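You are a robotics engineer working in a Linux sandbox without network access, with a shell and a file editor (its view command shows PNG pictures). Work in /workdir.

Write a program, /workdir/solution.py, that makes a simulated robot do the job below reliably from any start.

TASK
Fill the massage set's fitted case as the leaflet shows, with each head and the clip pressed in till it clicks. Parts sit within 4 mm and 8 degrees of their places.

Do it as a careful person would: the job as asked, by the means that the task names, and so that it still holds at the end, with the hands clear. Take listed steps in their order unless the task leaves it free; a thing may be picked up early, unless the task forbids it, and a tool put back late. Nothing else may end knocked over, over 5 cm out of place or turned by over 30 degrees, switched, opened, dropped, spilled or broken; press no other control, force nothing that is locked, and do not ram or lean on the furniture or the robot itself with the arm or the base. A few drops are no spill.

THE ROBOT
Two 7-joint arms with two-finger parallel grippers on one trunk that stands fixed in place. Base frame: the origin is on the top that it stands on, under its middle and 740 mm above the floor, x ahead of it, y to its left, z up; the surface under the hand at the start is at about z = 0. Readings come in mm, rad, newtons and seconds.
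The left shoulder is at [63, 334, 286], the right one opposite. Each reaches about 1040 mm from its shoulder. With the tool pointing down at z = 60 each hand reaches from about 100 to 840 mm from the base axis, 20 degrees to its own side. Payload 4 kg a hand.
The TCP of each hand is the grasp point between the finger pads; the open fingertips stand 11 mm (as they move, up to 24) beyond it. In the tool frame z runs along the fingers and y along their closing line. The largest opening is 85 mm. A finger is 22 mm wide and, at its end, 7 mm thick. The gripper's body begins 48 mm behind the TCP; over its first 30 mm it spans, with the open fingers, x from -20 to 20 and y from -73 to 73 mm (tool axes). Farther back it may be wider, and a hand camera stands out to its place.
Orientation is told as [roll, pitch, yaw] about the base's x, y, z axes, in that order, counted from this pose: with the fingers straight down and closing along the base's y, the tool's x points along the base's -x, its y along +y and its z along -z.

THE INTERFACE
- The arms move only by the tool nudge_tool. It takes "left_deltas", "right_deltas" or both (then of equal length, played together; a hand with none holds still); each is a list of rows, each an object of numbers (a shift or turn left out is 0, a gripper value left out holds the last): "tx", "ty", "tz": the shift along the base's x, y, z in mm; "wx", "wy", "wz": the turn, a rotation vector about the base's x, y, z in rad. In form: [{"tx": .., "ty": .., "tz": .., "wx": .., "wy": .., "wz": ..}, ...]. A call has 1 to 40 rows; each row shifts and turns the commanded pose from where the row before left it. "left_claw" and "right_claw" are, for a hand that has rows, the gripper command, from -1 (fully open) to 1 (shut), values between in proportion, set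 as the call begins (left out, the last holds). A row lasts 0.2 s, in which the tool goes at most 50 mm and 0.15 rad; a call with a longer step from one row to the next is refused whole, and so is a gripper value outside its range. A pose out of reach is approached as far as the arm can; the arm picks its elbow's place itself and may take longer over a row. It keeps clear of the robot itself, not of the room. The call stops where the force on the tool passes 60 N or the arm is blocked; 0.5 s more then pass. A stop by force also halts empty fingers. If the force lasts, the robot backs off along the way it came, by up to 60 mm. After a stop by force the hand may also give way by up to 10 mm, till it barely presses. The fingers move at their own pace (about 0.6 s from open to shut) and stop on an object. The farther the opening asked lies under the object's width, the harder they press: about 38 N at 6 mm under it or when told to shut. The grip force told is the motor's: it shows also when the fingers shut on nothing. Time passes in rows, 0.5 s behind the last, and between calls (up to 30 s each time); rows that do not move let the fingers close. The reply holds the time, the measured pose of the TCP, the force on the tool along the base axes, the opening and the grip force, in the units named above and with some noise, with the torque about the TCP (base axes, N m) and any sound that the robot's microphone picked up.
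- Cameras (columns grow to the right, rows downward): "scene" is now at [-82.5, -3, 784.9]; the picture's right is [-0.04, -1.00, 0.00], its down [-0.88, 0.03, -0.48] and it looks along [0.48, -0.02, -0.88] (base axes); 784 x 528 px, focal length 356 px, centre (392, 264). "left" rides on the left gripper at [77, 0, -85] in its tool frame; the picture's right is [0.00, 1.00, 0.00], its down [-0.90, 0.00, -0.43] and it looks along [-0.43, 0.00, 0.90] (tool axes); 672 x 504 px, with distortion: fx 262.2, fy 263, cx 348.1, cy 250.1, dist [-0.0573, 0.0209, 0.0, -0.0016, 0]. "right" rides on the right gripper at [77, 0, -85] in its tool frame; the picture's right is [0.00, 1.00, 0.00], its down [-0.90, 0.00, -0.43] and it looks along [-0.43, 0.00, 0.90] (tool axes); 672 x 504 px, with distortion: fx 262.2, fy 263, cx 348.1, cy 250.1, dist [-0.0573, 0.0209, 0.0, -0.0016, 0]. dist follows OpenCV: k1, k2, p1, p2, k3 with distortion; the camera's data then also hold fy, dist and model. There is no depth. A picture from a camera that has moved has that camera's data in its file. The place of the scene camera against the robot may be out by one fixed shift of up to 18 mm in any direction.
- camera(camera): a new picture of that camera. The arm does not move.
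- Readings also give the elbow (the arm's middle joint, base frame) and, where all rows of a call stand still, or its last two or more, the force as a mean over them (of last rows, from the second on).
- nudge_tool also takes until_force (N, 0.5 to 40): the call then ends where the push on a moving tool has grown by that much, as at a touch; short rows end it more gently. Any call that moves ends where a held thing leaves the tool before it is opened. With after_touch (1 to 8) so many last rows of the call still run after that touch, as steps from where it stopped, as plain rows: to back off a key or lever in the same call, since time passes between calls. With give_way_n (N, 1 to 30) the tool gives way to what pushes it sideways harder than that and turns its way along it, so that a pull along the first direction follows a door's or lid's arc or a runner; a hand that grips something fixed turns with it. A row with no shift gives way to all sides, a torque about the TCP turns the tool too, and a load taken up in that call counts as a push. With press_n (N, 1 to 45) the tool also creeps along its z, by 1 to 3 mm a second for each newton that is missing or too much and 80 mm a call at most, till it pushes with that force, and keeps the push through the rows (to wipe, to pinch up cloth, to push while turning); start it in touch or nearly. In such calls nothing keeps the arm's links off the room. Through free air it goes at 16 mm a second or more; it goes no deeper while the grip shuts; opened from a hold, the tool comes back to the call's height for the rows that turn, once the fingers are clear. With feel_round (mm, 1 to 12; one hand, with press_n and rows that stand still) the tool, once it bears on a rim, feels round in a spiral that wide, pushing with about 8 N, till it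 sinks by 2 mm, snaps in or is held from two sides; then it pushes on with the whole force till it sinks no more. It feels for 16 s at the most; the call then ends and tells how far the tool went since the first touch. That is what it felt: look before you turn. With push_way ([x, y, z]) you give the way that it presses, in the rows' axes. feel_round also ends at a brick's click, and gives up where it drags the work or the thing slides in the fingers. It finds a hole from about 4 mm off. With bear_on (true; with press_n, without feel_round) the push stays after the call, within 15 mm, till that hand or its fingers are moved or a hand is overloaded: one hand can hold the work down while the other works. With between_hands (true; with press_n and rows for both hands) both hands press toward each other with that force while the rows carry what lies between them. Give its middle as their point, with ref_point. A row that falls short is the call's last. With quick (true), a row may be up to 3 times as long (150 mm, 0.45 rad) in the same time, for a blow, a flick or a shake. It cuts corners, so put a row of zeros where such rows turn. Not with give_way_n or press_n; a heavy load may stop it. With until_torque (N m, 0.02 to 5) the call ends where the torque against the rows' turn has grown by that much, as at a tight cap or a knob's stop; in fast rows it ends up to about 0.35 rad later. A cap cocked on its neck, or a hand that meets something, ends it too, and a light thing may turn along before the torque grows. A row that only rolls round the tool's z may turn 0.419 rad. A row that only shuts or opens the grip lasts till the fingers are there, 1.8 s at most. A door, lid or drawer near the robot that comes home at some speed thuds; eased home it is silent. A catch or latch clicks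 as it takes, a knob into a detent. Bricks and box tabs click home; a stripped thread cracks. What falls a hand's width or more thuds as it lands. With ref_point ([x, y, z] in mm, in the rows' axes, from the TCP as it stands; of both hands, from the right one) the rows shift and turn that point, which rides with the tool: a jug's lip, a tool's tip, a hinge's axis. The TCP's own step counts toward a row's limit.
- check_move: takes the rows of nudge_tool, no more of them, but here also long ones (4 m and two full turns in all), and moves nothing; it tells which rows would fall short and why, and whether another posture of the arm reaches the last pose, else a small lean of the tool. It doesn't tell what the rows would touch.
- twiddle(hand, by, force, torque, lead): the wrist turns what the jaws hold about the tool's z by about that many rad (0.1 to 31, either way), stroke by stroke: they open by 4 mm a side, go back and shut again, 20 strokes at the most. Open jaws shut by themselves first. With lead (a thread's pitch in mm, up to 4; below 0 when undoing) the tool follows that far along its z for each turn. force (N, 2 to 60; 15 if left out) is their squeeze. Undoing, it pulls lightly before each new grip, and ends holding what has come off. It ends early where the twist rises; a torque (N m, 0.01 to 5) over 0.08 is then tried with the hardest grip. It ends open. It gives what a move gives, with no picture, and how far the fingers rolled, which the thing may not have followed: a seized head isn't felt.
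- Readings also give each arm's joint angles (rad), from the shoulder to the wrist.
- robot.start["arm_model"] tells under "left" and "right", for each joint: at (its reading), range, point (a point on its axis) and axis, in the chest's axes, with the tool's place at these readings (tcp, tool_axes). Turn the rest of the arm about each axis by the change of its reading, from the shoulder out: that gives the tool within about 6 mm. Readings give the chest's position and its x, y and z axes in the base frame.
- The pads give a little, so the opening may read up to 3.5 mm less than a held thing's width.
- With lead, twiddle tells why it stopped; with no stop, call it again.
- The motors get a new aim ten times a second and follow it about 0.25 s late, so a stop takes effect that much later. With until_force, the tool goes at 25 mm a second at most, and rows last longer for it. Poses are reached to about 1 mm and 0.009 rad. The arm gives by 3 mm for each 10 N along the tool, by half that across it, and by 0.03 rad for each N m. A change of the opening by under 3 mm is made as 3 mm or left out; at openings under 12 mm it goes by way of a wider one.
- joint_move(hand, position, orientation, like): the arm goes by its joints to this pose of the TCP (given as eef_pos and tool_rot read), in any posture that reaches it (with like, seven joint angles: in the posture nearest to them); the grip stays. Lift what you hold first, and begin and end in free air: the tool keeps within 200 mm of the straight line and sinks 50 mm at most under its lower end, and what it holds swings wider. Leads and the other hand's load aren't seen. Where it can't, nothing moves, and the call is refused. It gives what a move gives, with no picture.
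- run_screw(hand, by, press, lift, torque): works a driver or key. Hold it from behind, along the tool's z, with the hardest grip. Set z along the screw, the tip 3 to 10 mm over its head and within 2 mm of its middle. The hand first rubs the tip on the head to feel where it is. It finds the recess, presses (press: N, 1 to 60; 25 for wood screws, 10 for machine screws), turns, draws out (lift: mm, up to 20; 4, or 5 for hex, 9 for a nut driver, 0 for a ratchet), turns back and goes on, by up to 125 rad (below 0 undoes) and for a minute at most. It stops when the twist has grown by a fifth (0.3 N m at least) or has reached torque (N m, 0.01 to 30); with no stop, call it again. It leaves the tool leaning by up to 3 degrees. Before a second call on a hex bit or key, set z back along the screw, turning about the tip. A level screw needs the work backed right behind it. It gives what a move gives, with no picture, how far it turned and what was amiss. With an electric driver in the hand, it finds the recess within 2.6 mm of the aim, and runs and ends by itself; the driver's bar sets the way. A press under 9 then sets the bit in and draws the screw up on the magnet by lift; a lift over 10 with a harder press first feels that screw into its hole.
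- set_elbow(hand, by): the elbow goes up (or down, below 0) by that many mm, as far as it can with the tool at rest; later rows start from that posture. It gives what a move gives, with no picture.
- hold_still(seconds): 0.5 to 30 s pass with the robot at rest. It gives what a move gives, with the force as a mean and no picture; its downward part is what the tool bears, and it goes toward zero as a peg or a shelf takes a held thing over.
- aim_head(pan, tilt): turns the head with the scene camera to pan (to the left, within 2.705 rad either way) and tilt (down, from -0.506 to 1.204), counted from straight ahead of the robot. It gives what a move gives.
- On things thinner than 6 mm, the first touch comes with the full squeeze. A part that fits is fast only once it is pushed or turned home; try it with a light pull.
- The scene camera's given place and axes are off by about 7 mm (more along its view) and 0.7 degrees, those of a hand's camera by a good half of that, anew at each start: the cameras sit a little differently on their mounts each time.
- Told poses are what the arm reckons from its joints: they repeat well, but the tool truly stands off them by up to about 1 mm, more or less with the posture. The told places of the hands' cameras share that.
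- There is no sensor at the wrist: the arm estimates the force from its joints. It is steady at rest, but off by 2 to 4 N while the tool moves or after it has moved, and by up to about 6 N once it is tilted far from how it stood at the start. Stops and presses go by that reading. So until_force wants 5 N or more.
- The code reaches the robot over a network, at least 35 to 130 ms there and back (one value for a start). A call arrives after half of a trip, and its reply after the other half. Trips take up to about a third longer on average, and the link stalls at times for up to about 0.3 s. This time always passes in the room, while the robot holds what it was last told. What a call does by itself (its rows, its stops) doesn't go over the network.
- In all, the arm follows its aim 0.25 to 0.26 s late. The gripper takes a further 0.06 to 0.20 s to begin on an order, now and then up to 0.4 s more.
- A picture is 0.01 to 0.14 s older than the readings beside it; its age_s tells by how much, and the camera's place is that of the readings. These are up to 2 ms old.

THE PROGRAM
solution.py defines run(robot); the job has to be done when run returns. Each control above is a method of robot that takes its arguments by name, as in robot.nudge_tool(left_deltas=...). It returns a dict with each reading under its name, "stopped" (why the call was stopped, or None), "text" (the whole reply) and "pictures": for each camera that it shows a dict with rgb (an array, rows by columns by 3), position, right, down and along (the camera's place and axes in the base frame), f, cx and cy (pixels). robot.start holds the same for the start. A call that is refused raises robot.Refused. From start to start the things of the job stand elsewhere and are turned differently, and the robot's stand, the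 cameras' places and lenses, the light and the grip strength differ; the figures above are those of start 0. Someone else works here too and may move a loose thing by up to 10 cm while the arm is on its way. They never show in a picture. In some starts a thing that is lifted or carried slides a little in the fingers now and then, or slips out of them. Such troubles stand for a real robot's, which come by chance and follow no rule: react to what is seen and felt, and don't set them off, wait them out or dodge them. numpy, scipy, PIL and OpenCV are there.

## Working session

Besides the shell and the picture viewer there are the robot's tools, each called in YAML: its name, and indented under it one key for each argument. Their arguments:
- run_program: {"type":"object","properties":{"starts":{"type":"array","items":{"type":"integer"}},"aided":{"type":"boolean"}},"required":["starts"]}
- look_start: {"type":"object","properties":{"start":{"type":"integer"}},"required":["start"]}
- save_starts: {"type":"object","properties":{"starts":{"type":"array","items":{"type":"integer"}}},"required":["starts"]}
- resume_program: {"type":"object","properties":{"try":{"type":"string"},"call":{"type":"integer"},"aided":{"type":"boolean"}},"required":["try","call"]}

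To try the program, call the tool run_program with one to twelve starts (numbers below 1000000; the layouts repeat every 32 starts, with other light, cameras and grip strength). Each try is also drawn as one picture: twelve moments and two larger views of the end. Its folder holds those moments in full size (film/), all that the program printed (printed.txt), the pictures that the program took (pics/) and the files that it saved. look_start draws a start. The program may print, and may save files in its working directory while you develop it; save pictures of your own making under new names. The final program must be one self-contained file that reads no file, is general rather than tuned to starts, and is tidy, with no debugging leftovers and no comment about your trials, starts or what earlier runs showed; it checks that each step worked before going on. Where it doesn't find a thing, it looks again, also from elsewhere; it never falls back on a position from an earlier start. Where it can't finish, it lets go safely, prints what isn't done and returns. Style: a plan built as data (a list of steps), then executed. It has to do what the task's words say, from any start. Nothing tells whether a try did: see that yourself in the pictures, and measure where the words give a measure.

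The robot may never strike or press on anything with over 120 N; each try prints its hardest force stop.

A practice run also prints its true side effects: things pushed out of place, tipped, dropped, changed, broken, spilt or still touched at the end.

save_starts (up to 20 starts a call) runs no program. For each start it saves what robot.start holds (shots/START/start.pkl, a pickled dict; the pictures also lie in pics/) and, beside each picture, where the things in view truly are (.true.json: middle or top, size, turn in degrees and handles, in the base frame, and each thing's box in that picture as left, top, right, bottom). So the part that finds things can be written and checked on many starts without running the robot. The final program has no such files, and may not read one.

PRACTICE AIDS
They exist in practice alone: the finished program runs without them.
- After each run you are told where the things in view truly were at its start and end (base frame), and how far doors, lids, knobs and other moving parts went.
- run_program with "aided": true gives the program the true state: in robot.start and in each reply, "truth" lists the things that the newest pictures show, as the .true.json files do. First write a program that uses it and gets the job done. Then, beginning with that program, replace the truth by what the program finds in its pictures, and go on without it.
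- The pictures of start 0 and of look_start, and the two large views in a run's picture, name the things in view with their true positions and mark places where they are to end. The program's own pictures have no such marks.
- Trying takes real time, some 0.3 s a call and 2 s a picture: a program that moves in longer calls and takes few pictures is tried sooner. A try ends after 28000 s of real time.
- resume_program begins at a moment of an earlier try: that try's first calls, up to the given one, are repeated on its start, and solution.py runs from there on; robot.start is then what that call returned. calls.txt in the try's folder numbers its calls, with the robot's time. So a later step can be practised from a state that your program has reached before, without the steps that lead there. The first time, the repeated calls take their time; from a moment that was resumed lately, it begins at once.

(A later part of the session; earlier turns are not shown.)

View /workdir/tmp/a.png

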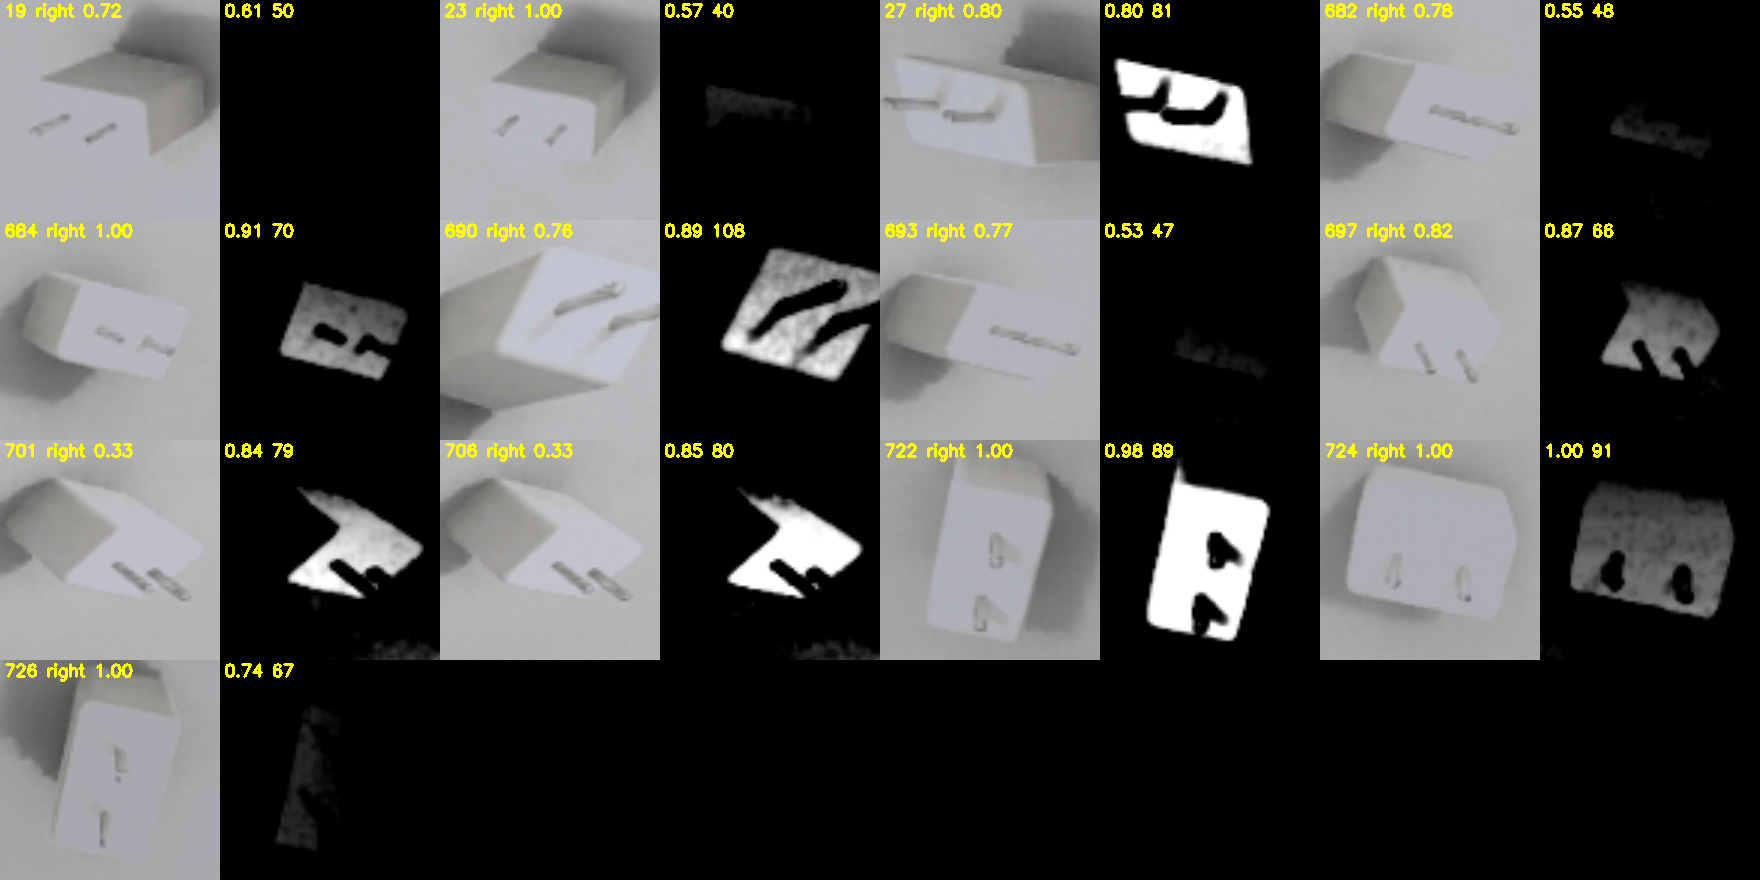

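```bash
cd /workdir; ls; wc -l src/*.py; cat src/5_finding.py
```

```text
__pycache__
b.sh
ba.py
base.py
base2.py
brief.py
build.sh
cal1.py
dev.py
drops.py
ed.py
exp1.py
exp2.py
exp3.py
exp4.py
exp5.py
exp6.py
exp7.py
exp_ref.py
fake.py
force.py
geo.py
kin0.py
lib.py
mont.py
ov.py
pics
replay.py
resume77.py
runs
shots
solution.py
src
start0
t_again.py
t_arm.py
t_cand.py
t_dark.py
t_dbg.py
t_find.py
t_find2.py
t_find3.py
t_leaf.py
t_look.py
t_mc.py
t_mc2.py
t_models.py
t_plan.py
t_stat.py
t_stock.py
t_survey.py
tmp
truth.py
  159 src/1_geometry.py
  190 src/2_models.py
  268 src/3_vision.py
  145 src/4_arm.py
  242 src/5_finding.py
  309 src/6_cell.py
  258 src/7_ways.py
  426 src/8_job.py
 1997 total
# ---------------------------------------------------------------------------- finding things

GRID = 4  # the spacing of a grid over the table
XS, YS = np.arange(-100, 860, GRID), np.arange(-860, 900, GRID)


def lay_out(view, images, level, xs=XS, ys=YS):
    """The view's images as seen from straight above, on a grid at that level."""
    pixels = view.project(np.stack(np.meshgrid(xs, ys, [level], indexing="ij"), -1)[:, :, 0])
    return [sample(image, pixels) for image in images]


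@lru_cache(None)
def case_pattern(yaw):
    """The case from above, on the grid: light foam within a dark rim and around dark pockets."""
    def draw(image, corners, value):
        fine = corners @ turn("z", yaw)[:2, :2].T * 2 / GRID + 116.5
        cv2.fillPoly(image, [np.round(16 * fine[:, ::-1]).astype(np.int32)], value, shift=4)

    pattern, inside = np.zeros((2, 232, 232), np.float32)
    draw(inside, rectangle(0, 0, 382, 232), 1)
    draw(pattern, FOAM, 1)
    for pocket in POCKETS:
        draw(pattern, pocket, 0)
    pattern = inside * (pattern - smooth(pattern, 8) / np.maximum(smooth(inside, 8), 1e-3))
    return cv2.resize(pattern, (116, 116), interpolation=cv2.INTER_AREA)


def find_case(view, others=(), near=None):
    """The case's fit in the view: anywhere, or turned much like the pose `near` and close to it."""
    light, seen = lay_out(view, [np.log(view.grey + 0.05), view.clear(others)], FOAM_TOP)
    light = seen * np.clip(light - smooth(light * seen, 4) / (smooth(seen, 4) + 1e-3), -0.25, 0.25)
    yaws, allowed = range(0, 360, 3), 1
    if near is not None:
        yaws = round(yaw_of(near) / 3) * 3 + np.arange(-3, 4, 3)
        allowed = np.hypot(XS[:, None] - near[0, 3], YS - near[1, 3]) < 50
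    guesses = []
    for yaw in yaws:
        score = cv2.filter2D(light, -1, case_pattern(yaw % 360), borderType=cv2.BORDER_CONSTANT) * allowed
        i, j = np.unravel_index(score.argmax(), score.shape)
        guesses.append((score[i, j], XS[i], YS[j], yaw))
    _, x, y, yaw = max(guesses)
    return fit_case(shift(x, y) @ turn("z", yaw), [view], others, slack=SEEN_ASKEW)


def calibrate(case, views):
    """The case's pose, and how each camera truly sits against its told pose, from the case's edges."""
    cameras = sorted({view.camera for view in views})
    slack = [[30, 30, 0.05, 2e-4, 2e-4, 0.1]]
    slack += [[20 if camera == "scene" else 6] * 3 + [0.012] * 3 for camera in cameras]
    slack += [[0.6] * 3 + [0.0015] * 3] * len(views)
    stiffness = 1 / np.ravel(slack) ** 2
    moved = np.zeros((len(slack), 6))
    for _ in range(3):
        normal, pull = np.diag(stiffness), -stiffness * moved.ravel()
        here = case @ twist(moved[0])
        for k, view in enumerate(views):
            blocks = [1 + cameras.index(view.camera), 1 + len(cameras) + k]
            view.eye = view.told @ twist(moved[blocks].sum(0))
            seen = fit_case(here, [view], slack=SEEN_ASKEW) if moved.any() else find_case(view, near=here)
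            if seen.good():
                edges = case_edges(seen.pose, view, 2)
                slopes = np.zeros((len(edges.points), len(slack), 6))
                slopes[:, 0], slopes[:, blocks] = edges.slopes(here), -edges.slopes(view.eye)[:, None]
                offsets = edges.offsets + slopes[:, 0] @ untwist(inverse(here) @ seen.pose)
                slopes = slopes.reshape(len(offsets), -1)
                weighted = slopes.T * edges.weights(2) * 4
                normal, pull = normal + weighted @ slopes, pull + weighted @ offsets
        moved += np.linalg.solve(normal, pull).reshape(-1, 6)
    fixes = {camera: twist(moved[1 + k]) for k, camera in enumerate(cameras)}
    for view in views:
        view.eye = view.told @ fixes[view.camera]
    return levelled(case @ twist(moved[0])), fixes


def find_leaflets(views, earlier):
    """The poses of the leaflets that stand at the back of the table; the `earlier` ones are tried too."""
    feet = np.array(list(product(range(400, 660, 10), range(-1200, 520, 10), (-3, 0, 3))), float)
    turns = Rotation.from_euler("z", feet[:, 2], degrees=True).as_matrix().transpose(0, 2, 1)
    border, inward = (v[np.arange(len(v)) // 4 % 2 == 0] for v in LEAFLET_EDGES)
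    inner, outer = ((border + s * inward) @ turns + (feet * (1, 1, 0))[:, None] for s in (7, -7))
    contrast, seen = 0, 1
    for view in views:
        light, clear = np.log(cv2.dilate(view.grey, np.ones((3, 3))) + 0.05), view.clear()
        near, far = view.project(inner), view.project(outer)
        both = sample(clear, near) * sample(clear, far)
        contrast, seen = contrast + both * np.clip(sample(light, near) - sample(light, far), -0.15, 0.15), seen + both
    found = []
    for _ in range(2):
        def vacant(y):
            return np.all([np.abs(y - leaflet.pose[1, 3]) > 430 for leaflet in found], 0)
        score, guesses = (contrast / seen).sum(1) + 10 * vacant(feet[:, 1]), [T for T in earlier if vacant(T[1, 3])]
        for _ in range(9):
            x, y, yaw = feet[score.argmax()]
            score[(np.abs(feet - (x, y, yaw)) < (15, 25, 1)).all(1)] = -np.inf
            guesses.append(shift(x, y) @ turn("z", yaw))
        slack = ON_A_SURFACE * (1, 1, 1, 1, 1, 0.2)
        fits = [fit(leaflet_edges, T, views, T, slack, (9, 7, 5, 3, 3)) for T in guesses]
        found.append(max(fits, key=lambda leaflet: leaflet.share * leaflet.count))
    return [leaflet.pose for k, leaflet in enumerate(found) if k == 0 or leaflet.good(0.45, 15)]


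def find_walls(views, others):
    """The x of the back wall and the y of the left one, from the dark seams at their feet."""
    depth, weight = np.zeros((2, 2, len(XS), len(YS)))
    for view in views:
        light, seen = lay_out(view, [np.log(view.grey + 0.05), view.clear(others)], 0)
        seen = cv2.erode(seen, np.ones((9, 9)))
        for axis in (0, 1):
            beside = np.minimum(np.roll(light, 4, axis), np.roll(light, -4, axis))
            depth[axis] += seen * np.clip(beside - light, -0.05, 0.15)
            weight[axis] += seen
    back = np.sum(depth[0], 1) / (np.sum(weight[0], 1) + 150)
    x = XS[np.argmax(back * (XS > 600))]
    rows = XS < x
    left = np.sum(depth[1][rows], 0) / (np.sum(weight[1][rows], 0) + 60)
    return x, YS[np.argmax(left * (YS > 400))]


def showing(points, colour):
    """The corners of that portion of a piece that shows its colour: white is bright only on top."""
    return points[points[:, 2] > points[:, 2].max() - 2] if colour == WHITE else points


def stencils(part, T, eye, spot, pitch, half):
    """For each of the part's colours, weights that are high on its image and low just around it.

    The image is the one cast from the eye onto a level grid, centred on the spot.
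    """
    def draw(points, shade):
        cast = eye + (points - eye) * (spot[2] - eye[2]) / np.minimum(points[:, 2:] - eye[2], -1)
        cells = np.round(16 * ((cast - spot)[:, 1::-1] / pitch + half)).astype(np.int32)
        cv2.fillConvexPoly(paint, cv2.convexHull(cells), shade, shift=4)

    paint = np.zeros((2 * half + 1,) * 2, np.uint8)
    solids = [(carry(T, solid), colour) for solid, colour in part.pieces]
    for points, colour in sorted(solids, key=lambda s: -np.linalg.norm(s[0].mean(0) - eye)):
        if colour not in part.colours or colour == WHITE:
            draw(points, 1)
        if colour in part.colours:
            draw(showing(points, colour), part.colours.index(colour) + 2)
    ring = (cv2.dilate(paint, np.ones((5, 5))) > 0) & (paint == 0)
    rim = cv2.erode(paint, np.ones((5, 5))) == 0
    inside = [(paint == k + 2) * (1 + 2 * rim) for k in range(len(part.colours))]
    return [(own / (own.sum() + 2) - ring / (ring.sum() + 1)).astype(np.float32) for own in inside]


class Search:
    """Looks for parts in a set of views, past the things that are known already."""

    def __init__(self, views, others):
        self.views, self.others = views, others
        self.clear = [view.clear(others) for view in views]

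    def agreed(self, colour, level):
        """On the grid: which share of the views that see a cell show the colour there, and their number."""
        shown, seen = np.sum([lay_out(view, [view.mask(colour) * clear, clear], level)
                              for view, clear in zip(self.views, self.clear)], 0)
        return shown / np.maximum(seen, 0.7), seen

    def find(self, part, rests, level, measure, where):
        """The part's likeliest pose, lying at that level in one of those ways, as (worth, pose or None).

        `where` tells whether a spot comes into question, and `measure` fits the part to the views.
        """
        usual = part.resting((0, 0), 0, rests[0], level)
        solid, colour = part.pieces[0]
        share = self.agreed(colour, showing(carry(usual, solid), colour)[:, 2].mean())[0]
        share = smooth(share, part.size / 4 / GRID) - 0.7 * smooth(share, part.size * 0.8 / GRID)
        peaks = np.argwhere((share > 0.12) & (share == cv2.dilate(share, np.ones((11, 11)))))
        spots = []
        for i, j in sorted(peaks, key=lambda cell: -share[tuple(cell)]):
            spot = np.array([XS[i], YS[j], carry(usual, part.middle)[2]])
            if where(spot) and all(np.linalg.norm(spot - other) > 25 for other in spots):
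                spots.append(spot)
        guesses = [guess for spot in spots[:12] for guess in self.match(part, rests, spot, level)]
        best = (0, None)
        for k, (score, T, views) in enumerate(sorted(guesses, key=lambda guess: -guess[0])[:5]):
            middle = pose(carry(T, part.middle))
            for yaw in (0, -12, 12) if k < 2 else (0,):
                found = measure(part, middle @ turn("z", yaw) @ inverse(middle) @ T, views, reaches=FROM_AFAR)
                worth = min(score, 0.9) * found.share * found.count / (found.count + 80)
                if worth > max(best[0], 0.1) and found.good(0.4, 20):
                    best = worth, found.pose
                if found.good(0.8):
                    break
        return best

    def match(self, part, rests, spot, level):
        """The best (score, pose, views) for each way of resting near that spot."""
        pitch = part.size / 18
        half, reach = 30, 12
        ticks = pitch * np.arange(-half - reach, half + reach + 1)
        patches = []
        for view, clear in zip(self.views, self.clear):
            seen, *masks = lay_out(view, [clear, *map(view.mask, part.colours)], spot[2],
                                   spot[0] + ticks, spot[1] + ticks)
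            ray = view.eye[:3, 3] - spot
            worth = seen[half:-half, half:-half].mean() ** 2 * min(view.focus[0] * ray[2] / (ray @ ray), 0.8)
            if worth > 0.04:
                patches.append((worth, view, [(mask - 0.5) * seen for mask in masks], seen))
        patches = sorted(patches, key=lambda patch: -patch[0])[:4]
        best = []
        for rest in rests if patches else ():
            guesses = []
            for yaw in range(0, 360, 12):
                T = part.resting(spot, yaw, rest, level)
                score, total = 0, 0
                for worth, view, masks, seen in patches:
                    for mask, stencil in zip(masks, stencils(part, T, view.eye[:3, 3], spot, pitch, half)):
                        score += worth * cv2.matchTemplate(mask, stencil, cv2.TM_CCORR)
                        total += worth * (0.1 + 0.45 * np.sum(np.abs(stencil) * seen[reach:-reach, reach:-reach]))
                i, j = np.unravel_index(score.argmax(), score.shape)
                guesses.append((score[i, j] / total, shift((i - reach) * pitch, (j - reach) * pitch) @ T))
            best.append((*max(guesses, key=lambda guess: guess[0]), [patch[1] for patch in patches]))
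        return best

    def clutter(self):
        """Boxes around whatever else the views agree to stand on the table."""
        boxes = []
        for level, top in ((12, 32), (40, 62), (65, 90)):
            share, seen = self.agreed(None, level)
            there = cv2.morphologyEx(np.uint8((share > 0.75) & (seen > 1.5)), cv2.MORPH_CLOSE, np.ones((5, 5)))
            cells = np.argwhere(there)
            points = np.c_[XS[cells[:, 0]], YS[cells[:, 1]], np.full(len(cells), 12)]
            for b in (*self.others, *STAND):
                there[tuple(cells[b.distance(points) < 14].T)] = 0
            for outline in cv2.findContours(there, cv2.RETR_EXTERNAL, cv2.CHAIN_APPROX_SIMPLE)[0]:
                (i, j), sides, yaw = cv2.minAreaRect(np.ascontiguousarray(outline[:, 0, ::-1]))
                if min(sides) * GRID > 8:
                    frame = shift(XS[0] + i * GRID, YS[0] + j * GRID, top / 2) @ turn("z", yaw)
                    boxes.append(Box(frame, np.r_[np.array(sides) * GRID / 2 + 4, top / 2]))
        return boxes


def sight(view, points, others):
    """How well the view shows each point on the table, from 0 to 1."""
    rays = view.eye[:3, 3] - points
    sharpness = view.focus[0] * rays[:, 2] ** 2 / np.linalg.norm(rays, axis=1) ** 3
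    return view.sees(points, others, grow=5) * np.minimum(sharpness / 0.5, 1)
```

```bash
cd /workdir; cat src/3_vision.py
```

```text
# ---------------------------------------------------------------------------- pictures

class View:
    """A picture with its camera, and the boxes that stand in its way."""

    def __init__(self, picture, camera, fix, blockers):
        self.camera, self.blockers = camera, blockers
        self.told = camera_pose(picture)
        self.eye = self.told @ fix
        self.focus = np.array([picture["f"], picture.get("fy", picture["f"])], float)
        self.centre = np.array([picture["cx"], picture["cy"]], float)
        self.bend = np.array(picture.get("dist", np.zeros(5)), float)
        rgb = np.asarray(picture["rgb"], np.float32)
        some = rgb[::4, ::4].reshape(-1, 3) + 1
        some = some[some.mean(1) > 0.6 * np.percentile(some.mean(1), 80)]
        cast = np.median(some / some.mean(1, keepdims=True), 0) * np.median(some.mean(1))
        self.rgb = (rgb / cast).astype(np.float32)  # the table comes out near (1, 1, 1)
        self.grey = smooth(self.rgb.mean(2), 0.6)

    def project(self, points):
        local = (np.asarray(points, float) - self.eye[:3, 3]) @ self.eye[:3, :3]
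        x, y = (np.clip(local[..., k] / np.maximum(local[..., 2], 1), -4, 4) for k in (0, 1))
        k1, k2, p1, p2, k3 = self.bend
        r2 = x * x + y * y
        radial = 1 + r2 * (k1 + r2 * (k2 + r2 * k3))
        return np.stack([x * radial + 2 * p1 * x * y + p2 * (r2 + 2 * x * x),
                         y * radial + p1 * (r2 + 2 * y * y) + 2 * p2 * x * y], -1) * self.focus + self.centre

    def ground(self, pixels, level):
        """The points at that height that the pixels show."""
        flat = (np.asarray(pixels, float).reshape(-1, 1, 2) - self.centre) / self.focus
        flat = cv2.undistortPoints(flat, np.eye(3), self.bend).reshape(-1, 2)
        rays = np.c_[flat, np.ones(len(flat))] @ self.eye[:3, :3].T
        points = self.eye[:3, 3] + rays * ((level - self.eye[2, 3]) / np.minimum(rays[:, 2:], -1e-3))
        return points.reshape(np.shape(pixels)[:-1] + (3,))

    def scale(self, points):
        """Pixels for each mm at those points."""
        return self.focus[0] / np.maximum((points - self.eye[:3, 3]) @ self.eye[:3, 2], 1)

    def sees(self, points, others=(), grow=1.5):
        pixels = self.project(points)
        seen = ((pixels > 3) & (pixels < np.array(self.grey.shape[::-1]) - 4)).all(-1)
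        for b in (*self.blockers, *others):
            seen[seen] = ~b.hides(self.eye[:3, 3], points[seen], grow)
        return seen

    def clear(self, others=()):
        """A picture that is 1 where nothing known stands in front of the table."""
        height, width = self.grey.shape
        pixels = np.stack(np.meshgrid(np.arange(0, width, 4), np.arange(0, height, 4)), -1) + 1.5
        seen = self.sees(self.ground(pixels, 0), others, grow=3)
        return cv2.resize(seen.astype(np.float32), (width, height), interpolation=cv2.INTER_NEAREST)

    @lru_cache(16)
    def cues(self, colour):
        """Pictures of which at least one falls at the edge of a thing of that colour."""
        if colour == DARK:
            return [-self.grey]
        if colour == METAL:
            return [self.grey, -self.grey]
        rgb = smooth(self.rgb, 0.6)
        if colour == WHITE:  # it may be shaded, but it is always warmer than the foam
            return [self.grey, -self.grey, 1.5 * smooth(rgb[..., 0] - rgb[..., 2], 0.8)]
        pure = cv2.cvtColor(np.float32([[[colour, 1, 1]]]), cv2.COLOR_HSV2RGB)[0, 0]
        way = unit(pure - pure.mean())
        aside = np.cross(way, unit(np.ones(3))).astype(np.float32)
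        return [np.maximum(rgb @ way - 1.2 * np.abs(rgb @ aside), 0) * 1.6]

    @lru_cache(56)
    def mask(self, colour):
        """From 0 to 1, how surely each pixel has that colour; with None, any that isn't the table's."""
        hue, strength, value = cv2.split(cv2.cvtColor(smooth(self.rgb, 0.7), cv2.COLOR_RGB2HSV))
        if colour == WHITE:
            mask = np.clip((self.grey / self.backdrop(120) - 1.04) / 0.09, 0, 1) * (strength < 0.2)
        elif colour == DARK:
            shade = value / self.backdrop(220)
            darkest = np.maximum(cv2.erode(shade, np.ones((self.window(20),) * 2)), 0.25)
            mask = np.clip((0.82 - shade) / 0.27, 0, 1) * (strength * value < 0.12)
            mask *= np.clip((darkest + 0.3 - shade) / 0.12, 0, 1)  # not the shadow around a dark thing
        elif colour is None:
            mask = (self.mask(DARK) > 0.85) | ((strength > 0.3) & (value > 0.2))
        else:
            off = np.abs((hue - colour + 180) % 360 - 180)
            mask = (off < (11 if colour < 60 else 22)) & (strength > 0.3) & (strength * value > 0.07)
        return mask.astype(np.float32)

    def backdrop(self, span):
        """The usual brightness within about that span of mm."""
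        small = np.clip(self.grey[::4, ::4] * 120, 0, 255).astype(np.uint8)
        usual = cv2.medianBlur(small, self.window(span / 4)).astype(np.float32) / 120
        return cv2.resize(np.maximum(usual, 0.5), self.grey.shape[::-1])

    def window(self, span):
        """An odd number of pixels that covers about that span of mm on the table."""
        return int(span * self.focus[0] / max(self.eye[2, 3] - 40, 120) / 2) * 2 + 1


def smooth(image, sigma):
    return cv2.GaussianBlur(image, (0, 0), sigma)


def camera_pose(picture):
    axes = np.column_stack([picture[k] for k in ("right", "down", "along")])
    return pose(picture["position"], squared_up(axes))


def sample(image, pixels, how=cv2.INTER_LINEAR):
    if not np.size(pixels):
        return np.zeros(np.shape(pixels)[:-1], np.float32)
    grid = np.asarray(pixels, np.float32).reshape(len(pixels), -1, 2)
    return cv2.remap(image, grid, None, how, borderMode=cv2.BORDER_REPLICATE).reshape(np.shape(pixels)[:-1])


def steps_along(images, pixels, ways, reach):
    """Where one of the images falls most steeply along each way: the offset, and by how much."""
    offsets = np.arange(-reach - 1.5, reach + 1.6, 0.25)
    spots = pixels[:, None] + ways[:, None] * offsets[:, None]
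    lines = np.array([sample(image, spots, cv2.INTER_CUBIC) for image in images])
    fall = (lines[..., :-8] - lines[..., 8:]).max(0)
    offsets = offsets[4:-4]
    best = (fall * (1 - 0.4 * (offsets / reach) ** 2))[:, 1:-1].argmax(1) + 1
    rows = np.arange(len(best))
    for _ in range(2):
        best = np.clip(best + np.stack([fall[rows, best + k] for k in (-1, 0, 1)]).argmax(0) - 1,
                       1, len(offsets) - 2)
    a, b, c = (fall[rows, best + k] for k in (-1, 0, 1))
    return offsets[best] + 0.25 * np.clip(0.5 * (c - a) / np.maximum(2 * b - a - c, 1e-6), -1, 1), b


@dataclass
class Edges:
    """Points of a model's outline in one view, with how far outside them the true edge lies."""
    view: View
    points: np.ndarray
    ways: np.ndarray
    offsets: np.ndarray
    falls: np.ndarray

    def slopes(self, frame):
        """How the offsets shrink as the model shifts and turns in that frame."""
        here = self.view.project(self.points)
        push = np.stack([((self.view.project(self.points + 0.1 * axis) - here) * self.ways).sum(1) * 10
                         for axis in frame[:3, :3].T], 1)
        return np.c_[push, np.cross(carry(inverse(frame), self.points), push)]

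    def weights(self, reach):
        sure = np.clip((self.falls - 0.03) / 0.08, 0, 1)
        return sure / (1 + (self.offsets / max(0.3 * reach, 0.5)) ** 2) ** 1.5

    def matched(self):
        return (self.falls > 0.045) & (np.abs(self.offsets) < np.maximum(1.3, 0.6 * self.view.scale(self.points)))


def sheet_edges(border, normal, T, view, reach, others=()):
    """The edges of a light, flat sheet, given as points on its border and the ways inward."""
    points, inward, normal = carry(T, border[0]), border[1] @ T[:3, :3].T, T[:3, :3] @ normal
    seen = view.sees(points + 0.5 * normal, others, grow=3)
    points, inward = points[seen], inward[seen]
    pixels = view.project(points)
    edge = unit(view.project(points + 0.1 * np.cross(inward, normal)) - pixels)
    ways = np.c_[edge[:, 1], -edge[:, 0]]
    ways *= np.sign(((pixels - view.project(points + 0.1 * inward)) * ways).sum(1))[:, None]
    return Edges(view, points, ways, *steps_along([view.grey], pixels, ways, reach))


case_edges = partial(sheet_edges, FOAM_EDGES, (0, 0, 1))
leaflet_edges = partial(sheet_edges, LEAFLET_EDGES, -LEAN[:3, 0])


def hulls(part, T, view):
    """Each piece's outline in the picture: its corners there and in space."""
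    for solid, colour in part.pieces:
        points = carry(T, solid)
        pixels = view.project(points)
        order = cv2.convexHull(pixels.astype(np.float32), returnPoints=False)[:, 0]
        yield pixels[order], points[order], colour


def part_edges(part, T, view, reach, others=(), darks=()):
    """The part's outline, but for what the `others` hide and what is dark before the `darks`."""
    shapes = list(hulls(part, T, view))
    sides = [np.roll(pixels, -1, 0) - pixels for pixels, _, _ in shapes]
    normals = [unit(np.c_[side[:, 1], -side[:, 0]]) for side in sides]
    found = []
    for k, (pixels, corners, colour) in enumerate(shapes):
        if colour == PLAIN:
            continue
        run = np.r_[0, np.cumsum(np.linalg.norm(sides[k], axis=1) + 1e-9)]
        marks = np.arange(0.5, run[-1], max(2.0, run[-1] / 150))
        side = np.searchsorted(run, marks) - 1
        share = ((marks - run[side]) / np.diff(run)[side])[:, None]
        points = corners[side] * (1 - share) + np.roll(corners, -1, 0)[side] * share
        spots, ways = view.project(points), normals[k][side]
        free = view.sees(points, others)
        if colour == DARK:
            free &= view.sees(10 * points - 9 * view.eye[:3, 3], darks)
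        for j, (other, _, _) in enumerate(shapes):
            if j != k:
                free &= (((spots + 1.5 * ways)[:, None] - other) * normals[j]).sum(2).max(1) > 0.3
        found.append((points[free], ways[free], *steps_along(view.cues(colour), spots[free], ways[free], reach)))
    return Edges(view, *map(np.concatenate, zip(*found)))


@dataclass
class Fit:
    pose: np.ndarray
    total: int  # how many points of the outline are in sight
    count: int  # how many of them lie on an edge

    @property
    def share(self):
        return self.count / max(self.total, 1)

    def good(self, share=0.6, count=25):
        return self.share >= share and self.count >= count


def fit(edges_of, T, views, frame, slack, reaches, range_doubt=0.0):
    """Moves a model from the pose T onto its edges in the views.

    It may shift (mm) and turn (degrees) by about `slack` along and about the axes of `frame`.
    Later views may stand off against the first by the arms' small errors, and the model's
    apparent size tells its distance from a camera to no better than `range_doubt` mm.
    """
    doubts = [np.diag(np.r_[slack[:3], np.radians(slack[3:])] ** 2)]
    for k, view in enumerate(views):
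        ray = unit(carry(inverse(frame), view.eye[:3, 3]))
        doubts.append((0.9 if k else 0.02) ** 2 * np.eye(3) + range_doubt ** 2 * np.outer(ray, ray))
    stiffness = np.linalg.inv(block_diag(*doubts))
    moved = np.zeros(len(stiffness))

    def measure(reach):
        for view, off in zip(views, moved[6:].reshape(-1, 3)):
            yield edges_of(frame @ pose(off) @ twist(moved[:6]) @ inverse(frame) @ T, view, reach)

    for reach in reaches:
        normal, pull = stiffness, -stiffness @ moved
        for k, edges in enumerate(measure(reach)):
            slopes = np.zeros((len(edges.points), len(moved)))
            slopes[:, :6] = edges.slopes(frame @ pose(moved[:3]))
            slopes[:, 3 * k + 6:3 * k + 9] = slopes[:, :3]
            weighted = slopes.T * edges.weights(reach)
            normal, pull = normal + weighted @ slopes, pull + weighted @ edges.offsets
        moved += np.linalg.solve(normal, pull)
    matched = np.concatenate([edges.matched() for edges in measure(2.5)])
    return Fit(frame @ twist(moved[:6]) @ inverse(frame) @ T, len(matched), matched.sum())


# How many pixels away an edge is looked for, round by round.
FROM_AFAR, FROM_NEARBY = (12, 10, 8, 6, 4, 3, 2, 2), (7, 5, 3, 2, 2)
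ON_A_SURFACE = np.array([20, 20, 0.3, 0.1, 0.1, 20])
SEEN_ASKEW = np.array([20, 20, 10, 1, 1, 20])  # by a camera whose pose is not known well


def fit_case(case, views, others=(), slack=ON_A_SURFACE):
    return fit(partial(case_edges, others=others), case, views, case, slack, FROM_NEARBY)


def fit_part(part, T, views, others=(), darks=(), reaches=FROM_NEARBY, slack=ON_A_SURFACE, frame=None):
    frame = pose(carry(T, part.middle)) if frame is None else frame
    edges_of = partial(part_edges, part, others=others, darks=darks)
    found = fit(edges_of, T, views, frame, slack, reaches, range_doubt=2.5)
    if not part.turns:  # a round part's turn about its own axis doesn't show
        found.pose = found.pose @ turn("z", -yaw_of(inverse(T) @ found.pose))
    return found
```

```bash
cd /workdir; cat src/8_job.py
```

```text
# ---------------------------------------------------------------------------- the job

# How far a thing may be off, in mm along and in degrees about the axes.
IN_THE_HAND = np.array([1.5, 1, 1, 2, 3, 2])  # a held part, in the tool's axes
SLIPPED = np.array([8, 1.5, 8, 5, 25, 5])
SEEN_CLOSE = np.array([5, 5, 0.7, 0.15, 0.15, 2])  # the case, as one camera sees it
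FALLEN = np.array([20, 20, 6, 10, 10, 20])  # a part that may lean on something
TOUCH, TAMP, PRESSES = 10, 18, (24, 30, 36)  # N
GIVE, SPLAY = 1.1, 0.24  # the most that the arm gives way upward (mm for each N), and the share of it outward
SEATED, ENTERED = 2.5, 9  # the heights over its seat up to which a part counts as right down, and as past the rim
TOLERANCE = 4
CLEAR = 200  # the height from which on a hand is out of the way
MOVES_PER_STEP = 30


class Job(Planner):
    def __init__(self, robot):
        super().__init__(robot)
        self.done = []
        self.taken = set()  # the parts that have been in a hand
        self.doubted = set()  # those that were looked for anew because no hand could get at them
        self.lost = {}  # where each missing part was last
        self.stood_high = []  # a part's name for each time that it was not right down
        self.way_out = {}  # for a hand that is down among things, the free pose from which it went in

    # ------------------------------------------------------------------------ seeing

    def take_stock(self):
        views = self.survey()
        search = Search(views, self.scenery())
        for name in sorted(PARTS, key=lambda name: -PARTS[name].size):
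            measure = partial(fit_part, others=search.others)
            worth, T = search.find(PARTS[name], PARTS[name].rests[:1], 0, measure, self.in_workplace)
            if worth:
                self.poses[name] = T
                if DARK in PARTS[name].colours:
                    search = Search(views, self.scenery() + self.parts())
        self.clutter = Search(views, self.scenery() + self.parts()).clutter()

    def lose(self, name, why):
        self.lost[name] = carry(self.poses.pop(name), PARTS[name].middle)
        raise Trouble(f"the {name} {why}")

    def search_for(self, name, views):
        """The part's likeliest pose on the foam, half in or on the case, or on the table; as in Search.find."""
        part, case = PARTS[name], CASE_BOX.moved(self.case)
        known, darks = self.walls + self.leaflets + self.parts(), self.darks()
        strange = self.clutter if name in self.taken else []  # it stood there while the part was elsewhere
        measure = partial(fit_part, others=[*known, case], darks=darks, slack=FALLEN)
        above, beside = Search(views, known + darks * (DARK in part.colours)), Search(views, [*known, case])
        places = [(above, FOAM_TOP, self.over_case),
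                  (above, FLOOR + 4, lambda spot: case.distance(spot) < part.size),
                  (beside, 0, lambda spot: self.in_workplace(spot) and clearance(spot[None], 0, strange) > 0)]
        return max((search.find(part, part.rests, level, measure, where) for search, level, where in places),
                   key=lambda option: option[0])

    def find_again(self, name):
        """Looks for a missing part where it was and then all over, till it has been seen from close by."""
        part, spot, circled = PARTS[name], self.lost.get(name), []
        self.call("hold_still", seconds=1.5)
        views = [self.look(camera) for camera in self.fixes]
        for k in range(6):
            if spot is None:
                views += self.look_over(views, self.table_points(), wanted=2 + k, most=5)
            else:
                close = []
                for arm in sorted(self.arms.values(), key=lambda arm: np.linalg.norm(arm.points[1] - spot)):
                    close += self.circle(arm, spot * (1, 1, 0), (170,), most=3 - len(close))
                views += close
                circled.append(spot)
            views.append(self.look("scene"))
            worth, T = self.search_for(name, views)
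            spot = carry(T, part.middle) if worth else None
            if worth and any(np.hypot(*(spot - other)[:2]) < 90 for other in circled):
                if worth > 0.35 - 0.06 * k:  # the longer nothing better turns up, the less it takes
                    self.poses[name] = T
                    self.clutter = [b for b in self.clutter if np.hypot(*(b.frame[:2, 3] - spot[:2])) > part.size]
                    return
                spot = None
        raise DeadEnd(f"the {name} is not in sight")

    def refit(self, stroke, share):
        """Measures where the part lies, with the camera of the hand that is about to take it."""
        name = stroke.load.name
        if self.is_in_place(name):  # its pocket holds it
            return self.poses[name]
        found = fit_part(PARTS[name], self.poses[name], [self.look(stroke.arm.side)], self.parts(but=name),
                         self.darks(but=name), reaches=(9, 7, 5, 3, 2, 2))
        if found.total < 20:  # too little of its outline could show; the grip will tell
            return self.poses[name]
        if not found.good(share, 15):
            self.failed.append(stroke)
            self.lose(name, "is not where it was")
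        self.poses[name] = found.pose
        return found.pose

    def case_in(self, view, arm):
        """The case's pose as this view shows it. If it has been moved, all in it has moved along."""
        others = self.parts() + (arm.load.boxes(arm.tool) if arm.load else [])
        found = fit_case(self.case, [view], others, slack=SEEN_CLOSE)
        if found.total < 15:
            return self.case
        if found.share > 0.55 and apart(found.pose, self.case)[0] < 4:
            return found.pose
        self.withdraw(arm)
        case = self.find_case_anew([self.look("scene"), self.look(arm.side)])[0]
        for name in filter(self.is_in_place, self.poses):
            self.poses[name] = case @ inverse(self.case) @ self.poses[name]
        self.case = case
        raise Trouble("the case is not where it was")

    def check_grip(self, arm):
        load = arm.load
        if load and arm.gap < load.width / 2:
            self.poses[load.name], arm.load = arm.tool @ load.pose, None
            place = self.place_of(load.name)
            if PARTS[load.name].tops and np.hypot(*(self.poses[load.name] - place)[:2, 3]) < 8:
                self.poses[load.name] = place
                raise Trouble(f"the {load.name} slipped out over its pocket")
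            self.lose(load.name, "slipped out of the fingers")

    def check_load(self, arm, views):
        """Makes sure that the load is still held, and measures in the views how it sits in the hand."""
        self.check_grip(arm)
        T, frame = arm.tool @ arm.load.pose, arm.tool @ shift(z=10)
        measure = partial(fit_part, PARTS[arm.load.name], views=views, darks=self.darks(), frame=frame)
        best, refined = measure(T, reaches=()), measure(T, slack=IN_THE_HAND)
        if len(views) > 1 or refined.share > best.share + 0.05:
            best = refined
        if not best.good(0.55, 15):
            guesses = [frame @ shift(z=z) @ turn("y", pitch) @ inverse(frame) @ T
                       for pitch, z in product(range(-45, 46, 15), (0, 6))]
            slipped = max((measure(guess, reaches=(14, 10, 7, 5, 3, 2, 2), slack=SLIPPED) for guess in guesses),
                          key=lambda found: found.share * found.count - sum(apart(found.pose, T)) / 2)
            if slipped.share > best.share + 0.12 and slipped.count > best.count:
                best = slipped
        arm.load.pose = inverse(arm.tool) @ best.pose

    def check_seat(self, name):
        """Feels with a fingertip whether a part that has been laid in is right down in its pocket."""
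        for spot in PARTS[name].tops:
            if stroke := self.way_to_touch(name, spot):
                self.go_to_start(stroke)
                self.set_out(stroke, stroke.end)
                if not self.feel(stroke.arm, shift(z=-15) @ stroke.end):
                    self.lose(name, "is not in its pocket")
                if stroke.arm.tool[2, 3] - stroke.end[2, 3] > SEATED:
                    self.press(stroke.arm, TAMP, sink=8)
                high = stroke.arm.tool[2, 3] - stroke.end[2, 3]
                self.withdraw(stroke.arm)
                if high > (SEATED if self.stood_high.count(name) < 2 else TOLERANCE):
                    self.stood_high.append(name)
                    self.poses[name] = shift(z=high * 0.6) @ self.poses[name]
                    raise Trouble(f"the {name} stands {high:.0f} mm too high")
                if high < -SEATED:
                    self.lose(name, "is not in its pocket")
        self.done.append(name)

    # ------------------------------------------------------------------------ handling

    def go_to_start(self, stroke):
        if not stroke.arm.load and abs(stroke.arm.gap - stroke.opening) > 3:
            self.set_fingers(stroke.arm, stroke.opening)
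        with self.relying_on(stroke):
            self.travel(stroke.arm, stroke.postures[0], stroke.postures[1:])

    @contextmanager
    def relying_on(self, stroke):
        """Where the arms don't get to the stroke, another one is chosen next."""
        try:
            yield
        except Trouble:
            if not any(arm.load and arm.gap < arm.load.width / 2 for arm in self.arms.values()):
                self.failed.append(stroke)
            raise

    def give_up_on(self, stroke, why):
        self.failed.append(stroke)
        raise Trouble(f"the {stroke.arm.side} hand {why} the {stroke.load.name}")

    def set_out(self, stroke, end):
        """Makes sure that the stroke's end is in reach, and notes the way back from it."""
        rows = rows_between(stroke.arm.aim, end, 25)
        if "fall short" in self.call("check_move", **{f"{stroke.arm.side}_deltas": rows})["text"]:
            self.give_up_on(stroke, "falls short with")
        self.way_out[stroke.arm.side] = stroke.start[:3, 3] - stroke.end[:3, 3] + end[:3, 3]

    def withdraw(self, arm):
        """Takes the hand back to the free place from which it went in."""
        if arm.side in self.way_out:
            way = self.way_out[arm.side] - arm.aim[:3, 3]
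            self.slide(arm, pose(way / 4) @ arm.aim, step=8)
            self.slide(arm, pose(way * 3 / 4) @ arm.aim)
            del self.way_out[arm.side]

    def grip(self, stroke, end):
        """Shuts the fingers, with the tool about at `end`; that centres the part between them."""
        arm, load = stroke.arm, copy.copy(stroke.load)
        self.set_fingers(arm, 0)
        if not load.width - 5 < arm.gap < load.width + 3:
            self.set_fingers(arm, stroke.opening)
            self.give_up_on(stroke, "got no proper grip on")
        load.pose = pose(carry(inverse(arm.tool), end[:3, 3]) * (1, 0, 1)) @ load.pose
        arm.load = load

    def let_go(self, stroke, T):
        """Opens the fingers and leaves the load at pose T."""
        self.set_fingers(stroke.arm, stroke.opening)
        self.poses[stroke.load.name], stroke.arm.load = T, None

    def pick(self, stroke):
        arm, name, planned = stroke.arm, stroke.load.name, self.poses[stroke.load.name]
        self.go_to_start(stroke)
        end = self.refit(stroke, 0.55) @ inverse(planned) @ stroke.end
        if not within(end, stroke.end, 5, 6):
            return
        end[2, 3] = stroke.end[2, 3]
        self.set_out(stroke, end)
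        self.feel(arm, end)
        if not within(self.refit(stroke, 0.35) @ inverse(planned) @ stroke.end, end, 9, 8):
            raise Trouble(f"the {name} has moved")
        if not within(arm.tool, end, 3, 3):
            self.give_up_on(stroke, "met something on its way to")
        self.grip(stroke, end)
        del self.poses[name]
        self.taken.add(name)
        self.withdraw(arm)

    def hand_over(self, giving, taking):
        giver, taker = giving.arm, taking.arm
        offset = inverse(giving.end @ giver.load.pose) @ taking.end
        if abs(taker.gap - taking.opening) > 3:
            self.set_fingers(taker, taking.opening)
        with self.relying_on(taking):
            self.travel(giver, giving.postures[1])
            self.travel(taker, taking.postures[0], meeting=True)
        self.check_load(giver, [self.look(taker.side), self.look(giver.side)])
        end = giver.tool @ giver.load.pose @ offset
        if not within(end, taking.end, 8, 8):
            return
        self.set_out(taking, end)
        self.slide(taker, end @ shift(z=-40))
        self.feel(taker, end)
        self.check_grip(giver)
        if not within(taker.tool, end, 3, 3):
            self.give_up_on(taking, "met something on its way to")
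        self.grip(taking, end)
        del self.way_out[taker.side]
        self.set_fingers(giver, giving.opening)
        giver.load, self.way_out[giver.side] = None, giving.start[:3, 3]
        self.withdraw(giver)
        self.check_load(taker, [self.look(taker.side), self.look(giver.side)])

    def set_down(self, stroke):
        arm, name, T = stroke.arm, stroke.load.name, stroke.end @ stroke.load.pose
        self.go_to_start(stroke)
        self.check_load(arm, [self.look(arm.side)])
        end = T @ inverse(arm.load.pose)
        if not within(end, stroke.end, 8, 8):
            return
        self.set_out(stroke, end)
        self.feel(arm, shift(z=-8) @ end)
        self.check_grip(arm)
        self.let_go(stroke, shift(z=-carry(T, PARTS[name].cloud)[:, 2].min()) @ T)
        self.withdraw(arm)
        if all(angle_between(T[2, :3], rest[2, :3]) > 5 for rest in PARTS[name].rests):
            self.lose(name, "could not be laid flat")

    def rake(self, stroke, sweep):
        """Pushes a part that no hand can get hold of out into the open."""
        arm, name = stroke.arm, stroke.load.name
        self.go_to_start(stroke)
        self.set_out(stroke, stroke.end)
        if self.feel(arm, stroke.end):
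            self.give_up_on(stroke, "met something beside")
        self.feel(arm, pose(sweep) @ stroke.end)
        self.withdraw(arm)
        self.poses[name] = pose(sweep) @ self.poses[name]
        self.lose(name, "has been pushed out of its corner")

    def miss(self, stroke, why):
        """Notes that the load, as it is held now, did not go in by that stroke."""
        self.check_grip(stroke.arm)
        stroke.arm.load.misses += (stroke.end,)
        raise Trouble(f"the {stroke.load.name} {why}")

    def line_up(self, stroke, place):
        """Brings the load just over its place, steering by the hand's camera; tells whether it got there."""
        arm, above = stroke.arm, shift(z=FOAM_TOP + 5 - FLOOR)
        view = self.look(arm.side)
        self.check_load(arm, [view])
        end = self.case_in(view, arm) @ place @ inverse(arm.load.pose)
        if not within(end, stroke.end, 8, 8):
            return False
        self.set_out(stroke, end)
        self.slide(arm, shift(z=85) @ end)
        if self.feel(arm, above @ end):
            self.miss(stroke, "met something on its way in")
        for _ in range(3):
            wanted = above @ self.case_in(self.look(arm.side), arm) @ place @ inverse(arm.load.pose)
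            close = within(wanted @ arm.load.pose, arm.tool @ arm.load.pose, 1, 1)
            self.slide(arm, wanted @ inverse(arm.tool) @ arm.aim)
            if close:
                break
        return True

    def height(self, arm):
        """How much farther the load can be lowered into its pocket."""
        self.check_grip(arm)
        return min((arm.tool @ arm.load.pose)[2, 3] - FLOOR, lowest(arm.tool, arm.gap) - FOAM_TOP)

    def lower_in(self, stroke, snug):
        """Lowers the load into its pocket; where it stops too high, the hand feels round for the opening."""
        arm = stroke.arm
        allowed = ENTERED if snug else 0 if stroke.load.name in self.stood_high else SEATED
        self.feel(arm, shift(z=-self.height(arm) - 12) @ arm.aim, force=TOUCH, step=3)
        if self.height(arm) > allowed and not self.clicked:
            start = arm.aim
            self.nudge(arm, [{}] * 2, press_n=TOUCH, feel_round=4, push_way=[0, 0, -1])
            arm.aim, way = arm.tool, (arm.tool - start)[:3, 3]
            if snug and self.height(arm) < ENTERED and np.hypot(*way[:2]) > 2.5:  # it would lean in its hole
                self.feel(arm, pose(np.r_[1.5 * unit(way[:2]), way[2]]) @ start)
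        if self.height(arm) > ENTERED and not self.clicked:
            self.miss(stroke, "stays on the rim")

    def press(self, arm, force, sink):
        """Pushes straight down on something that may sink by that much, and eases off again."""
        start, inward = arm.aim, unit((arm.points[1] - arm.aim[:3, 3]) * (1, 1, 0))
        self.feel(arm, pose(force * GIVE * (SPLAY * inward - UP) - sink * UP) @ start, force=force, step=2)
        eased = shift(z=arm.tool[2, 3] - start[2, 3]) @ start
        self.nudge(arm, rows_between(arm.aim, eased, 8))
        arm.aim = eased

    def press_home(self, stroke):
        """Presses ever harder till the load clicks, lifting it a little between the tries."""
        arm = stroke.arm
        for force in PRESSES:
            self.press(arm, force, sink=max(self.height(arm), 2))
            if self.clicked:
                return
            self.feel(arm, shift(z=3) @ arm.aim)
        self.miss(stroke, "does not click")

    def put_in(self, action, stroke):
        name, place = stroke.load.name, inverse(self.case) @ stroke.end @ stroke.load.pose
        self.go_to_start(stroke)
        if not self.line_up(stroke, place):
            return
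        self.clicked = False
        self.lower_in(stroke, snug=action == "press")
        if action == "press":
            self.press_home(stroke)
        self.let_go(stroke, self.place_of(name))
        if self.clicked and action == "press":
            self.done.append(name)
        self.withdraw(stroke.arm)

    # ------------------------------------------------------------------------ the steps

    def advance(self, action, name):
        """Takes the part one move nearer to its place."""
        for arm in self.arms.values():
            self.withdraw(arm)
            self.check_grip(arm)
        arm = next((arm for arm in self.arms.values() if arm.load), None)
        holding = arm and arm.load.name == name
        if arm is None and name not in self.poses:
            self.find_again(name)
        elif arm is None and action == "lay" and within(self.poses[name], self.place_of(name), 1, 1):
            self.check_seat(name)
        elif arm is None and (stroke := self.way_to_take(name, self.poses[name])):
            self.pick(stroke)
        elif holding and (stroke := self.way_in(arm, arm.load)):
            self.put_in(action, stroke)
        elif holding and (strokes := self.way_across(arm, arm.load)):
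            self.hand_over(*strokes)
        elif arm and (stroke := self.way_to_set_down(arm, arm.load)):
            self.set_down(stroke)
        elif self.failed:
            self.failed.clear()
        elif arm is None and name not in self.doubted:
            self.doubted.add(name)
            self.lose(name, "can't be taken from where it seems to lie")
        elif arm is None and (stroke := self.way_to_make_room(name)):
            self.pick(stroke)
        elif arm is None and (raking := self.way_to_rake(name)):
            self.rake(*raking)
        else:
            raise DeadEnd(f"there is no way on for the {name}")

    def carry_out(self, action, name):
        self.failed.clear()
        for _ in range(MOVES_PER_STEP):
            try:
                self.advance(action, name)
            except Trouble as trouble:
                print(f"{name}: {trouble}")
            if name in self.done:
                return
        raise DeadEnd(f"the {name} did not go in")

    def stand_down(self):
        """Lays down whatever is still held and takes the hands clear."""
        for arm, _ in product(self.arms.values(), range(4)):
            try:
                self.withdraw(arm)
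                self.check_grip(arm)
                if arm.load:
                    self.set_down(self.way_to_set_down(arm, arm.load) or self.way_straight_down(arm))
                elif arm.tool[2, 3] < CLEAR:
                    self.park(arm, [])
            except Trouble as trouble:
                print(trouble)


def run(robot):
    job = Job(robot)
    try:
        job.take_stock()
        for action, name in PLAN:
            job.carry_out(action, name)
    except (Trouble, DeadEnd) as reason:
        print(f"Stopping: {reason}.")
    job.stand_down()
    missing = [name for _, name in PLAN if name not in job.done]
    print(f"Not in the case: {', '.join(missing)}." if missing else "The case is filled.")
```

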